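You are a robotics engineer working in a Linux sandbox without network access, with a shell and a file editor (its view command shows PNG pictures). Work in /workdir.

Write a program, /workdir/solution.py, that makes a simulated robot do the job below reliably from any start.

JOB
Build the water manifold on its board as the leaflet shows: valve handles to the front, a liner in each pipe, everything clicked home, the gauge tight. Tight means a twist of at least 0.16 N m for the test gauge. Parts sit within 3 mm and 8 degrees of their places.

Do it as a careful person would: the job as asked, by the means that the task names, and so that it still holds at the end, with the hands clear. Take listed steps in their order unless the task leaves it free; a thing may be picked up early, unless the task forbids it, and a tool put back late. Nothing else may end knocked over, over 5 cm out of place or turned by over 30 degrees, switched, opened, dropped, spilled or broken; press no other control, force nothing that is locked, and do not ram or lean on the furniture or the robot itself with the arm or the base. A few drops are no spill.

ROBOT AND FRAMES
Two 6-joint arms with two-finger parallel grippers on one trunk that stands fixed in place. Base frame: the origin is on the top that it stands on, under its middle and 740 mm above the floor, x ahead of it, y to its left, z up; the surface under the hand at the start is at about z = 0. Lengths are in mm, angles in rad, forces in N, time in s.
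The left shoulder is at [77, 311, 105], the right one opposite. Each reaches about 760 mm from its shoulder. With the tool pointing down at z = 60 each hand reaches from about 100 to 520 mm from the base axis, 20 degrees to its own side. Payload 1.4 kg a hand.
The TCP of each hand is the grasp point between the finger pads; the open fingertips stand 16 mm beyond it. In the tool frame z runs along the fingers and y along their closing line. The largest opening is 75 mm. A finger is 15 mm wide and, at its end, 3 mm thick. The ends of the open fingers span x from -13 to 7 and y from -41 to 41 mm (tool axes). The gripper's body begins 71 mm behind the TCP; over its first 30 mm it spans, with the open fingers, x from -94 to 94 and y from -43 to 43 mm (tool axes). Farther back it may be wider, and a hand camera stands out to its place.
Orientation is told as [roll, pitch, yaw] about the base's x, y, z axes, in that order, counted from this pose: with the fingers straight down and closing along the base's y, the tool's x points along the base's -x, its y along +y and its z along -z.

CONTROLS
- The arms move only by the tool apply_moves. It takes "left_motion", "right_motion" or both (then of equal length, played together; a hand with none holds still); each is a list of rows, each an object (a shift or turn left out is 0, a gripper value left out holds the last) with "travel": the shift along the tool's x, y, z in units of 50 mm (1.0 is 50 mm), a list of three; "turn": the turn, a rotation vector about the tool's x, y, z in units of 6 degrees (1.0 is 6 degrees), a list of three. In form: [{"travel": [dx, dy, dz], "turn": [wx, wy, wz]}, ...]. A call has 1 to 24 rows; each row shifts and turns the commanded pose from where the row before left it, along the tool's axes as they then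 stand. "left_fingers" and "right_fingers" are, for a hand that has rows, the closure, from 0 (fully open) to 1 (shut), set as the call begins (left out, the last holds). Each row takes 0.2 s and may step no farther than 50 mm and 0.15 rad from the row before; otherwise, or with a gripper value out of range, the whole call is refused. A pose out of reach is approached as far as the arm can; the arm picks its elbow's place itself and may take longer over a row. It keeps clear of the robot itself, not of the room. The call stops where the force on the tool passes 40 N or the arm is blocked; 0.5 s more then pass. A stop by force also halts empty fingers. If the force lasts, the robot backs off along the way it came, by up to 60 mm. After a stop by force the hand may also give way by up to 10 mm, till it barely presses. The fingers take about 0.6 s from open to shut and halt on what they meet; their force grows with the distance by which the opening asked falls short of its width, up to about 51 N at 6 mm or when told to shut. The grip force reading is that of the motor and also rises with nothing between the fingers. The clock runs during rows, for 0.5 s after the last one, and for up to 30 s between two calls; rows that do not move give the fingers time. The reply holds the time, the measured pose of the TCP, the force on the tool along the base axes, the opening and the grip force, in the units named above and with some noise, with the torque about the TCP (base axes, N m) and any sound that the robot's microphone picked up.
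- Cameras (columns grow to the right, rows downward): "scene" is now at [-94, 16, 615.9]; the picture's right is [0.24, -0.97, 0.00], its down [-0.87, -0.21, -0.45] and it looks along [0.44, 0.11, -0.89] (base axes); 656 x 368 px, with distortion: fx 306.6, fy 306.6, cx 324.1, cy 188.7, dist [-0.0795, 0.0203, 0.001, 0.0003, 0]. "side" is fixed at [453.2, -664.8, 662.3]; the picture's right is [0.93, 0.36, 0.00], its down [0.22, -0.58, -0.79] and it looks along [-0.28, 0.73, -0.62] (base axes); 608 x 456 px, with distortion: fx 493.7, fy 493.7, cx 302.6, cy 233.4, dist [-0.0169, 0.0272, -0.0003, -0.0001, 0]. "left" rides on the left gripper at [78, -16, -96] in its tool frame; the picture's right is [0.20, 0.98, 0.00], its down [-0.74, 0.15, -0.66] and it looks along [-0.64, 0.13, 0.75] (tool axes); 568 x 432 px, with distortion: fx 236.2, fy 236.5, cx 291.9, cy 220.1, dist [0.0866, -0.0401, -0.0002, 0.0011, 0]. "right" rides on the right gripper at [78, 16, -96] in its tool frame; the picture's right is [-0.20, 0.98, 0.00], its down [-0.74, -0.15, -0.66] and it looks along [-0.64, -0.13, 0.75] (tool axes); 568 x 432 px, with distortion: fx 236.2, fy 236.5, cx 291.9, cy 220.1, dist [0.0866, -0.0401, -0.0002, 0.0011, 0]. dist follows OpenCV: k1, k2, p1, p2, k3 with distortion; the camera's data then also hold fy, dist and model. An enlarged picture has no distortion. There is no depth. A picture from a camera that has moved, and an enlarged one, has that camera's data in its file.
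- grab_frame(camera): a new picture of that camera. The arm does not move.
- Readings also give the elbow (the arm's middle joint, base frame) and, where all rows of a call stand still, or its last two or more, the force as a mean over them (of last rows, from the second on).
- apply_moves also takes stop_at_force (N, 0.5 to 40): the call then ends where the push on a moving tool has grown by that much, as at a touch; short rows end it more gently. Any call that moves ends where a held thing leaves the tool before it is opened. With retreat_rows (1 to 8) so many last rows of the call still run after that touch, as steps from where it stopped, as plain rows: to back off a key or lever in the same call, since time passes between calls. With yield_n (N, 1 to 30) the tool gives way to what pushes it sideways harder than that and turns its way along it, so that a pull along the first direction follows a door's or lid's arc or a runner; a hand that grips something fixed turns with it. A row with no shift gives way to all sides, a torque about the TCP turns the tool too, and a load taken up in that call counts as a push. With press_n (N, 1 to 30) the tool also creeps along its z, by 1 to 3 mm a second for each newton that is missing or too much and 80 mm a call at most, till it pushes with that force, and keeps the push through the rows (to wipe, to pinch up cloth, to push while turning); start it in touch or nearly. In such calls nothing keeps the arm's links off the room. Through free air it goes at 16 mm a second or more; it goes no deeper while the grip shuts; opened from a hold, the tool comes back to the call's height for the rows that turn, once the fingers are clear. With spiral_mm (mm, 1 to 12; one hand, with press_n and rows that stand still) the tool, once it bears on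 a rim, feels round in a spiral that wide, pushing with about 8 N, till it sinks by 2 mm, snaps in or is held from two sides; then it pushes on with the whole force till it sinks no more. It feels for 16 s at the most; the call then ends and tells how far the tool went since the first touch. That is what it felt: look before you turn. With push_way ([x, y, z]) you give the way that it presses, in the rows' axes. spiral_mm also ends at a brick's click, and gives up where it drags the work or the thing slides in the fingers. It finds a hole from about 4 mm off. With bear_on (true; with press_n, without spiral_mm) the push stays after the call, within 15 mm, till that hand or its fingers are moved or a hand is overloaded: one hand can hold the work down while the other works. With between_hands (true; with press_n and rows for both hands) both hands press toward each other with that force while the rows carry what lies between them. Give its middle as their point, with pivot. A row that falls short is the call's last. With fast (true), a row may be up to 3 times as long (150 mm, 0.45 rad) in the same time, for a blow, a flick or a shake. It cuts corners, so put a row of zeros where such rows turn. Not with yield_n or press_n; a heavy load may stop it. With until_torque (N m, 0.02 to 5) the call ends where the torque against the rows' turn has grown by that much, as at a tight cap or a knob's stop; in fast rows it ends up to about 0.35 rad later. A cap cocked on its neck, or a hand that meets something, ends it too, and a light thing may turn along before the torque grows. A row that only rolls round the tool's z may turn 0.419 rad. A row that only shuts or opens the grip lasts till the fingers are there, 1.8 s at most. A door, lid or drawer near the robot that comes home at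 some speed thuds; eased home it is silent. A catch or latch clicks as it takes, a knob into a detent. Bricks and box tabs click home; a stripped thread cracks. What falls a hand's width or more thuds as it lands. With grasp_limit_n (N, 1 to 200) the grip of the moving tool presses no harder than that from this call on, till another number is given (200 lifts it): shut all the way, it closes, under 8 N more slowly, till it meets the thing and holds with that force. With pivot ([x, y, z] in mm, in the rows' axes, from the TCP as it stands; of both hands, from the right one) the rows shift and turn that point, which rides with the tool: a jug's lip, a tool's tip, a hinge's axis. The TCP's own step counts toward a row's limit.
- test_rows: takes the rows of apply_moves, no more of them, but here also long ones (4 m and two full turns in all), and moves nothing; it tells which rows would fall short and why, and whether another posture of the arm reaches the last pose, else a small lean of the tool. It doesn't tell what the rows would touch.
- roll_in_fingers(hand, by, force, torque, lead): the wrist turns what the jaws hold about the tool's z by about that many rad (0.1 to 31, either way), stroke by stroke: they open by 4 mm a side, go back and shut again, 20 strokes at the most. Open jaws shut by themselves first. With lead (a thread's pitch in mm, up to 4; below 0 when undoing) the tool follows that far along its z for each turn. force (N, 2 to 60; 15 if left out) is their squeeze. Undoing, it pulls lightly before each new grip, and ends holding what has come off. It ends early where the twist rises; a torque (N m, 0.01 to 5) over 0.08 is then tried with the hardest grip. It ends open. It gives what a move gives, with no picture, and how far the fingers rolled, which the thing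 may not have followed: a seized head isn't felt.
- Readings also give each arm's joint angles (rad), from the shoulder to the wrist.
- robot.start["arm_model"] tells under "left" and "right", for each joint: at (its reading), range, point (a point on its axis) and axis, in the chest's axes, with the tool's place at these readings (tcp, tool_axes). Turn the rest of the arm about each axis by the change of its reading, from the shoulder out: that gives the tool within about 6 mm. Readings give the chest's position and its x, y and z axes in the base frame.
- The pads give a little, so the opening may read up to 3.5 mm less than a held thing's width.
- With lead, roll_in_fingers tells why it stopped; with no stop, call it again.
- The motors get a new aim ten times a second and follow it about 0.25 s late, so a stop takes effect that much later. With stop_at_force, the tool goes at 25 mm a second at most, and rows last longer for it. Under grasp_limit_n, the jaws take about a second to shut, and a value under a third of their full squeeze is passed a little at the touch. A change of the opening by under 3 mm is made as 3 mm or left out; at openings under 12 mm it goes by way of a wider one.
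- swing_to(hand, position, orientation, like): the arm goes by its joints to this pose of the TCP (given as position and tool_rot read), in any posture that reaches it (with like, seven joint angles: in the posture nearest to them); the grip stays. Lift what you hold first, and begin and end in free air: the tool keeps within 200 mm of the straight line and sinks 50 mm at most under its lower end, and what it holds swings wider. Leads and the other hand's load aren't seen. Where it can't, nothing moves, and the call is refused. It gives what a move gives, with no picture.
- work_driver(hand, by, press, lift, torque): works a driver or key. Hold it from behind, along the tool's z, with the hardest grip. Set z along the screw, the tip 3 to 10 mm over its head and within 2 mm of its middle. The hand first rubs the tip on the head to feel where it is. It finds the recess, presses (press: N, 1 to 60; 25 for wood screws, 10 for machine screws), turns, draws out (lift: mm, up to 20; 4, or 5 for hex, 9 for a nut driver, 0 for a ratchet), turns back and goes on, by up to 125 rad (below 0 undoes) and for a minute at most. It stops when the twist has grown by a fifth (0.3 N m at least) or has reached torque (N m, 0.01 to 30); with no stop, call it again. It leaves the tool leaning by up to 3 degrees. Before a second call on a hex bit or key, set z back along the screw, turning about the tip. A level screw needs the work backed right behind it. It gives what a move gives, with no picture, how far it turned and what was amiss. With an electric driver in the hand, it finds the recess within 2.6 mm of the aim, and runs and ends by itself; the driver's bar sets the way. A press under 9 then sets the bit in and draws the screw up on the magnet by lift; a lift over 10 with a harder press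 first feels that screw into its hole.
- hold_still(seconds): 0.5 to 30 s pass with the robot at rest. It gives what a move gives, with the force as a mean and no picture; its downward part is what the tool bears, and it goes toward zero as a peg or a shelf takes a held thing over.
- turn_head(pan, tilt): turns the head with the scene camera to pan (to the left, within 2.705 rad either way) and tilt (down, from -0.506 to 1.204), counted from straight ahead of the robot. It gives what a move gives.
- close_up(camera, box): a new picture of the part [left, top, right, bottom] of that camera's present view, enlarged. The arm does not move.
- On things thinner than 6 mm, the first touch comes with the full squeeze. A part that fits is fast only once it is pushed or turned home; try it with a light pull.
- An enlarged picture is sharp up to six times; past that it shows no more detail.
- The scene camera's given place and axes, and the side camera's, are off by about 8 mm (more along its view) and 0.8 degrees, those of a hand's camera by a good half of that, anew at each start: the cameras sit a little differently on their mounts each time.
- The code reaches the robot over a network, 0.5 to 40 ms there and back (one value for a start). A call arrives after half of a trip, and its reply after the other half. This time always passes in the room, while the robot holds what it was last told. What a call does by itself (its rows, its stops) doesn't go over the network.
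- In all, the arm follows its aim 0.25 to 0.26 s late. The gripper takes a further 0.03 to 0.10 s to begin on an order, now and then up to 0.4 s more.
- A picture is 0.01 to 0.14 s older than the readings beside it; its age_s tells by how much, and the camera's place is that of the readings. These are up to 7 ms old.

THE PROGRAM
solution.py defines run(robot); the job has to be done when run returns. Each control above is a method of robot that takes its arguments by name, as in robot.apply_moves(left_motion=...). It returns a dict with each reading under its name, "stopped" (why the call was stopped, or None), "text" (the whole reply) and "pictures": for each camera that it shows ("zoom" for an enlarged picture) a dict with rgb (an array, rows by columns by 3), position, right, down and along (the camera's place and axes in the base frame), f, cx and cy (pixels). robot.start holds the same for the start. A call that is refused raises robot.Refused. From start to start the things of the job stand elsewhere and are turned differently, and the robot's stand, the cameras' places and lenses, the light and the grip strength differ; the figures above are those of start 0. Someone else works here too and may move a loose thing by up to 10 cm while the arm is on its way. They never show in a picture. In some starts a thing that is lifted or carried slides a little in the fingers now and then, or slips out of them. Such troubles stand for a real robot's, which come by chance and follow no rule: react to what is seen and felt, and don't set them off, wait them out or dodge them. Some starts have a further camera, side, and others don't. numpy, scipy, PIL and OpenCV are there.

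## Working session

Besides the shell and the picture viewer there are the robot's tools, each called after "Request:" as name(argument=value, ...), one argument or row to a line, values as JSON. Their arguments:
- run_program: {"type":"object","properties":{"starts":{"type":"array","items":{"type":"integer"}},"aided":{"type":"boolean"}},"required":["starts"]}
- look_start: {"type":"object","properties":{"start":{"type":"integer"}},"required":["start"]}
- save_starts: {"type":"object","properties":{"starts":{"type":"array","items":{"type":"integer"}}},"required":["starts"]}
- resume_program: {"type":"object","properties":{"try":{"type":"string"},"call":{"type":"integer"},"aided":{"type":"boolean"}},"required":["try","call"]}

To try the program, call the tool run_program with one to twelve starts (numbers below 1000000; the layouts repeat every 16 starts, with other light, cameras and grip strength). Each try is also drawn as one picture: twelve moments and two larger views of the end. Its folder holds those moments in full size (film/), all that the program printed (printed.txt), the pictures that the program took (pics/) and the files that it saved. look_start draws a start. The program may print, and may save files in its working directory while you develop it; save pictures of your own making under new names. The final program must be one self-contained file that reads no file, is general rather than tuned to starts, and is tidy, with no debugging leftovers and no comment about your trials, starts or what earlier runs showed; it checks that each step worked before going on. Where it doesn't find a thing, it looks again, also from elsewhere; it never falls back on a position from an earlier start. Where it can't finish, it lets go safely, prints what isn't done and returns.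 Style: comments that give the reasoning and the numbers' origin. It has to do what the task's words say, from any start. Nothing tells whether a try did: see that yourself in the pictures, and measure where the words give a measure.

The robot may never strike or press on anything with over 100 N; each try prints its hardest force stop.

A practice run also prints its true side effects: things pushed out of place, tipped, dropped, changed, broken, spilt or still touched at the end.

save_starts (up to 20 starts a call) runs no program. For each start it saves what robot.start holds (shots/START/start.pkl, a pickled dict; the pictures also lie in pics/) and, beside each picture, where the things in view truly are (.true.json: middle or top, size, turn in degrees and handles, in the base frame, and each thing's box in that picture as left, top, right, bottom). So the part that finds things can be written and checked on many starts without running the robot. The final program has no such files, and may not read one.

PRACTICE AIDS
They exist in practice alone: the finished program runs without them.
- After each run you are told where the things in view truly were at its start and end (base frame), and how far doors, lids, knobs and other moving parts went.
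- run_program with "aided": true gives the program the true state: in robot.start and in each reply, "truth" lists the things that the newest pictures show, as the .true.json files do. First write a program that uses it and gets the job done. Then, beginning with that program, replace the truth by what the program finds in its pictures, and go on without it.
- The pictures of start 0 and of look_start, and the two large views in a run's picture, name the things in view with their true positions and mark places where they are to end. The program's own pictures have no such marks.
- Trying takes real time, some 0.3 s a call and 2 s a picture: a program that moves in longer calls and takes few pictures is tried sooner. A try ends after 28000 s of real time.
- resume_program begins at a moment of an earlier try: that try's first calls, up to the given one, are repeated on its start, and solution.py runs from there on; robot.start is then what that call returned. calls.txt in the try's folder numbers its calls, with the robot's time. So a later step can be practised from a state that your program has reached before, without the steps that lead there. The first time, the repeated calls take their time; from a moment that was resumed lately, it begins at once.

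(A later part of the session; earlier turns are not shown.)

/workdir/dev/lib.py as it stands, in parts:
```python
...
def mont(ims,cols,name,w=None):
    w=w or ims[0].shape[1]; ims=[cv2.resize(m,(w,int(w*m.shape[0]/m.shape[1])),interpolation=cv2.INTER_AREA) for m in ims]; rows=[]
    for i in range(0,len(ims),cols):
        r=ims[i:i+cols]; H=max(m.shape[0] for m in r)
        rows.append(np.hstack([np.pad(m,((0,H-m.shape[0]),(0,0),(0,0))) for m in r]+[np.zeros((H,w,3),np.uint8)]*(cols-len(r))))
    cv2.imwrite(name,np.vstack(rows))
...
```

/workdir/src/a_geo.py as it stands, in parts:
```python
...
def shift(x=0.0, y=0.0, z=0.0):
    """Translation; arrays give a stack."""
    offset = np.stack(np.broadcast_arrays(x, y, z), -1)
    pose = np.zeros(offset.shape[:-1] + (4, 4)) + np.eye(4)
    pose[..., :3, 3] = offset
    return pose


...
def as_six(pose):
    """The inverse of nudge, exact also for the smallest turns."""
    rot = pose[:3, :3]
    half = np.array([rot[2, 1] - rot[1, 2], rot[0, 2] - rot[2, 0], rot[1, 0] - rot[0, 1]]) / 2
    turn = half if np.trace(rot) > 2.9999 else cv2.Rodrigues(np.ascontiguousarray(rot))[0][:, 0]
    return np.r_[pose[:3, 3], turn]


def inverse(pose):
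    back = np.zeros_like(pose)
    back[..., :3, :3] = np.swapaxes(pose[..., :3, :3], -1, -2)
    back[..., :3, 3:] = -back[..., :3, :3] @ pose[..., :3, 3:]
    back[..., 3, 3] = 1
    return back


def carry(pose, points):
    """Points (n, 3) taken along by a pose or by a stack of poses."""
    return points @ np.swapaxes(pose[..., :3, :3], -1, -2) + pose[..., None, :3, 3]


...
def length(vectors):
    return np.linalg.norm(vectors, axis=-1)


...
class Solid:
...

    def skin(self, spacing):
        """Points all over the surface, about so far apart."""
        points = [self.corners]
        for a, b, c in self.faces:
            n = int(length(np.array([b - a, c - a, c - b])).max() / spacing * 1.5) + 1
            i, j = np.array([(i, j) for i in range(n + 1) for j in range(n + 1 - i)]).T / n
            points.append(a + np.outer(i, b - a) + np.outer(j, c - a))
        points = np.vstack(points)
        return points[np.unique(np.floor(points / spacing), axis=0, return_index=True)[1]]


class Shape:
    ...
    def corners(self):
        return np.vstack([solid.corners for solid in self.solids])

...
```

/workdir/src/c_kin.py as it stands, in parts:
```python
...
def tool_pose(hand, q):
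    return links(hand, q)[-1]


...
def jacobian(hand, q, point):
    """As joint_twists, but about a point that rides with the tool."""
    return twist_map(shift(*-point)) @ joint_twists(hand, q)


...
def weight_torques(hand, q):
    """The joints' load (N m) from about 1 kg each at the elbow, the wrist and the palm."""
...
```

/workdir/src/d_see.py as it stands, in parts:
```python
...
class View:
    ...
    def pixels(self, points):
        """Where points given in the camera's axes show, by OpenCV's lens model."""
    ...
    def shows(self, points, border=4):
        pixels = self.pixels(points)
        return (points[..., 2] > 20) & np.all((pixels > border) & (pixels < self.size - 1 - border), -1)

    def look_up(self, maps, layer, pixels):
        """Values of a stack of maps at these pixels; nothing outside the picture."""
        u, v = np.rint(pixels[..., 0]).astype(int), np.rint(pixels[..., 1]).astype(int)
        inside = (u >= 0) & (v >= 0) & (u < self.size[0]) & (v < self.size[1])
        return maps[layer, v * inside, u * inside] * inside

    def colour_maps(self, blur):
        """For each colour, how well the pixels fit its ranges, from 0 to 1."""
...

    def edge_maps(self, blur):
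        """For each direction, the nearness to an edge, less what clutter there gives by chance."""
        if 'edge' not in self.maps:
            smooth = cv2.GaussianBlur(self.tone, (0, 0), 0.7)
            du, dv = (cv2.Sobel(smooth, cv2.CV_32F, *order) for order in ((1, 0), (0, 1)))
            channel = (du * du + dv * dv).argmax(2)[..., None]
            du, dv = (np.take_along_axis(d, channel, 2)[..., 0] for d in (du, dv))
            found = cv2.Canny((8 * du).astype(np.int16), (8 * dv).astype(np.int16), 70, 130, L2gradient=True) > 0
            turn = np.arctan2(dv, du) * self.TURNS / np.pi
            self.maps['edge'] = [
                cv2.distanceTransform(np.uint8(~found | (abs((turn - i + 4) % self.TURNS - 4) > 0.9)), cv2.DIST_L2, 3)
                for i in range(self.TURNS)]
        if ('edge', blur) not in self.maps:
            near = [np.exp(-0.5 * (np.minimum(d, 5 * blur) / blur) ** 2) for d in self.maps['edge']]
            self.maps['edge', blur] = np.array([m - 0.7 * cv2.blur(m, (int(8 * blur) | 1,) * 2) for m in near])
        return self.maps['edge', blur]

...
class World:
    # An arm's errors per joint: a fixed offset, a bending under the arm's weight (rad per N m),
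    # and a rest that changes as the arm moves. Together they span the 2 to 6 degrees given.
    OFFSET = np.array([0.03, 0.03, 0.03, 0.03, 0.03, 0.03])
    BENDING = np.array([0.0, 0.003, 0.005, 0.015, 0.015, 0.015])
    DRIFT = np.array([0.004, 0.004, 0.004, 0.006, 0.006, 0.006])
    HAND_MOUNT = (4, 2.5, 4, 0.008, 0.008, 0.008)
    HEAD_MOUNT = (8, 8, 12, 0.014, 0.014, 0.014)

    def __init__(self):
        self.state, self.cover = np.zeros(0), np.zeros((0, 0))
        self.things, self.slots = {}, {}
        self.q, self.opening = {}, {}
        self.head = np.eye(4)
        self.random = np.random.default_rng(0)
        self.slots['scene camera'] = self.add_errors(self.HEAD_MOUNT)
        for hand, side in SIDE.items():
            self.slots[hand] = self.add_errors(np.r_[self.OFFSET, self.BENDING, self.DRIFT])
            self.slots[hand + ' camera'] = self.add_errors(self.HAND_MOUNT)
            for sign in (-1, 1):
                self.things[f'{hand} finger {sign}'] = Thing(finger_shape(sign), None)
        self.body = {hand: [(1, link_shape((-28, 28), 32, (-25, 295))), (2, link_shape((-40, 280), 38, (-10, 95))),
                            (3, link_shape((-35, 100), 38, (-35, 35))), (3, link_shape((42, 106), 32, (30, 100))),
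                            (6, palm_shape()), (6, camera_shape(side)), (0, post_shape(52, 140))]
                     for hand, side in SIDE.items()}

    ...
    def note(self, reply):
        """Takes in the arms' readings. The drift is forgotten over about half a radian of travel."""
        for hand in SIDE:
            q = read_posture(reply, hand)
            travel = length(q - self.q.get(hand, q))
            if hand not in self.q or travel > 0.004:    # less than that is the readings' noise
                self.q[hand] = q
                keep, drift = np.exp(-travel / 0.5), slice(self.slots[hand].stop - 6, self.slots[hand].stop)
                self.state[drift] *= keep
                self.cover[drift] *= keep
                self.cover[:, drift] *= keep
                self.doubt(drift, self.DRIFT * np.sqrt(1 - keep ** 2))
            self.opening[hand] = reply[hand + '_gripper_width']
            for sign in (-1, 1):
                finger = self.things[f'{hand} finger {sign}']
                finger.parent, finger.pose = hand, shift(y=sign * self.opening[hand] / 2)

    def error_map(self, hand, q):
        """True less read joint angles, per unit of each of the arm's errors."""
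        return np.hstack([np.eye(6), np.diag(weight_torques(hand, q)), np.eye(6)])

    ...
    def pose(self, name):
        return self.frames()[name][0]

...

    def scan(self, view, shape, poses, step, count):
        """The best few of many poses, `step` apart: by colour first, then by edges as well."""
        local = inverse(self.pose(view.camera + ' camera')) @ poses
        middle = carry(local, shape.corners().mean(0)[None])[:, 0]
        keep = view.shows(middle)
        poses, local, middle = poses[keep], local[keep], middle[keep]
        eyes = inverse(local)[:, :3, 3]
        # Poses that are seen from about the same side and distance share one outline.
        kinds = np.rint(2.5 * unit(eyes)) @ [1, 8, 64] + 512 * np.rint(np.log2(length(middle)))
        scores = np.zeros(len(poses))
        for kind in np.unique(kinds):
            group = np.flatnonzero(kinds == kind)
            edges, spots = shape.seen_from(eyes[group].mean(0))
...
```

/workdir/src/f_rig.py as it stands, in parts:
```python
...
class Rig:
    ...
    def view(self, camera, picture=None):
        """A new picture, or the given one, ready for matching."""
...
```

```bash
cd /workdir; python3 - <<'EOF'
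import re
p='src/d_see.py'; s=open(p).read()
a=s.index("    # An arm's errors per joint"); b=s.index("    HAND_MOUNT")
s=s[:a]+'''    # An arm's errors: per joint a fixed offset and a bending under the arm's weight (rad per N m),
    # the place of its foot, and per joint a rest that changes as the arm moves.
    OFFSET = np.array([0.03, 0.03, 0.03, 0.03, 0.03, 0.03])
    BENDING = np.array([0.0, 0.004, 0.007, 0.025, 0.025, 0.02])
    FOOT = np.array([7.0, 7.0, 7.0])
    DRIFT = np.array([0.007, 0.007, 0.007, 0.01, 0.01, 0.01])
'''+s[b:]
s=s.replace("np.r_[self.OFFSET, self.BENDING, self.DRIFT]","np.r_[self.OFFSET, self.BENDING, self.FOOT, self.DRIFT]")
s=s.replace('''        return np.hstack([np.eye(6), np.diag(weight_torques(hand, q)), np.eye(6)])''',
'''        moves = jacobian(hand, q, tool_pose(hand, q)[:3, 3]) * np.repeat([1, 300], 3)[:, None]
        # The damping keeps the foot's share finite where the arm is stretched out.
        foot = moves.T @ np.linalg.inv(moves @ moves.T + 15 ** 2 * np.eye(6))[:, :3]
        return np.hstack([np.eye(6), np.diag(weight_torques(hand, q)), foot, np.eye(6)])''')
s=s.replace("travel > 0.004:    # less than that is the readings' noise\n                self.q[hand] = q",
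"self.has_moved(hand, q):\n                self.q[hand] = q")
s=s.replace('''    def error_map(self''','''    def has_moved(self, hand, q):
        """Whether a reading differs from the last by more than its last digits."""
        step = as_six(inverse(tool_pose(hand, self.q[hand])) @ tool_pose(hand, q))
        return length(step[:3]) > 0.25 or length(step[3:]) > 0.003

    def error_map(self''')
a=s.index("    def scan(self"); b=s.index("        keep = view.shows(middle)")
s=s[:a]+'''    def scan(self, view, shape, places, turns, step, count):
        """The best few poses among turns at places `step` apart: by colour first, then by edges too."""
        to_camera, centre = inverse(self.pose(view.camera + ' camera')), shape.middle()
        middle = carry(to_camera, places + carry(turns, centre[None]).mean(0))
        keep = view.shows(middle)
        for colour in np.unique(shape.spots[:, 3]).astype(int):
            spots = shape.spots[shape.spots[:, 3] == colour, :3]
            if len(spots) > 0.2 * len(shape.spots):
                reach = (np.median(length(spots - centre)) + step) * view.focal[0] / middle[:, 2]
                keep &= view.look_up(view.colour_distance(colour)[None], 0, view.pixels(middle)) < reach
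        poses = (shift(*places[keep].T)[:, None] @ turns).reshape(-1, 4, 4)
        local = to_camera @ poses
        middle = carry(local, centre[None])[:, 0]
'''+s[b:]
s=s.replace('''    def edge_maps(self''','''    def colour_distance(self, colour):
        """How far each pixel is from a patch of this colour."""
        if ('distance', colour) not in self.maps:
            self.maps['distance', colour] = cv2.distanceTransform(np.uint8(self.colour_maps(2)[colour] < 0.5), cv2.DIST_L2, 3)
        return self.maps['distance', colour]

    def edge_maps(self''')
open(p,'w').write(s)
p='src/a_geo.py'; s=open(p).read()
s=s.replace('''    def skin(self, spacing):
        if spacing not''','''    def middle(self):
        return (self.corners().min(0) + self.corners().max(0)) / 2

    def skin(self, spacing):
        if spacing not''')
open(p,'w').write(s)
EOF
cat dev/calib_par.py; sed -n 1,12p runs/008_start0/printed.txt
```

```text
KINDS={'board':('board_shape',()),'bar':('bar_shape',()),'clamp':('clamp_shape',()),'gauge':('gauge_shape',()),'holder':('holder_shape',()),'valve':('valve_shape',('red',)),'pipe':('pipe_shape',('red',)),
 'liner':('liner_shape',()),'cap':('cap_shape',('red',)),'pipe rack':('rack_shape',('wood',20,24)),'liner rack':('rack_shape',('brown',17,14)),'leaflet':('leaflet_shape',())}
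PARS={'board':'55 200 47 32 15 46 86 138 150.5 181 13.5 CRADLE_TOP 3.7 42.5 186.2 STUB0 STUBP PIN_X PIN_Y','bar':'13 25 7.9 6 11.5 6.7 PORT_TOP PORT_Y STUB0 STUBP','clamp':'30 12 15 3.5 PIN_X',
 'gauge':'25 23.5 22.5','holder':'25 22','valve':'12.7 11.5 13 58 9.3 22 7','pipe':'7.9 6','liner':'5.87 7.6 4.5','cap':'13 26.8 31 9.9 5','pipe rack':'97 arg1 arg2','liner rack':'97 arg1 arg2','leaflet':'200 28 300'}
REACH=(12,8,6,4,3,3,2.5); SHOW=('clamp','cap','valve','gauge','bar','board'); MINSC=1.0; ZFREE=False
```

```bash
cd /workdir; python3 -c "
exec(open('dev/lib.py').read())
import glob
fs=sorted(glob.glob('runs/004_start0/[a-h]*.png')); print(fs)
ims=[cv2.imread(f) for f in fs]
for m,f in zip(ims,fs): cv2.putText(m,f.split('/')[-1],(5,20),0,.7,(0,255,0),2)
mont(ims,5,'view/m.png',380)
"
```

```text
['runs/004_start0/a.png', 'runs/004_start0/a_0.png', 'runs/004_start0/a_1.png', 'runs/004_start0/a_2.png', 'runs/004_start0/b.png', 'runs/004_start0/b_0.png', 'runs/004_start0/c.png', 'runs/004_start0/c_0.png', 'runs/004_start0/c_1.png', 'runs/004_start0/d.png', 'runs/004_start0/d_0.png', 'runs/004_start0/d_1.png', 'runs/004_start0/d_2.png', 'runs/004_start0/e.png', 'runs/004_start0/e_0.png', 'runs/004_start0/f.png', 'runs/004_start0/f_0.png', 'runs/004_start0/f_1.png', 'runs/004_start0/film.png', 'runs/004_start0/g.png', 'runs/004_start0/g_0.png', 'runs/004_start0/g_1.png', 'runs/004_start0/h.png', 'runs/004_start0/h_0.png']
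```

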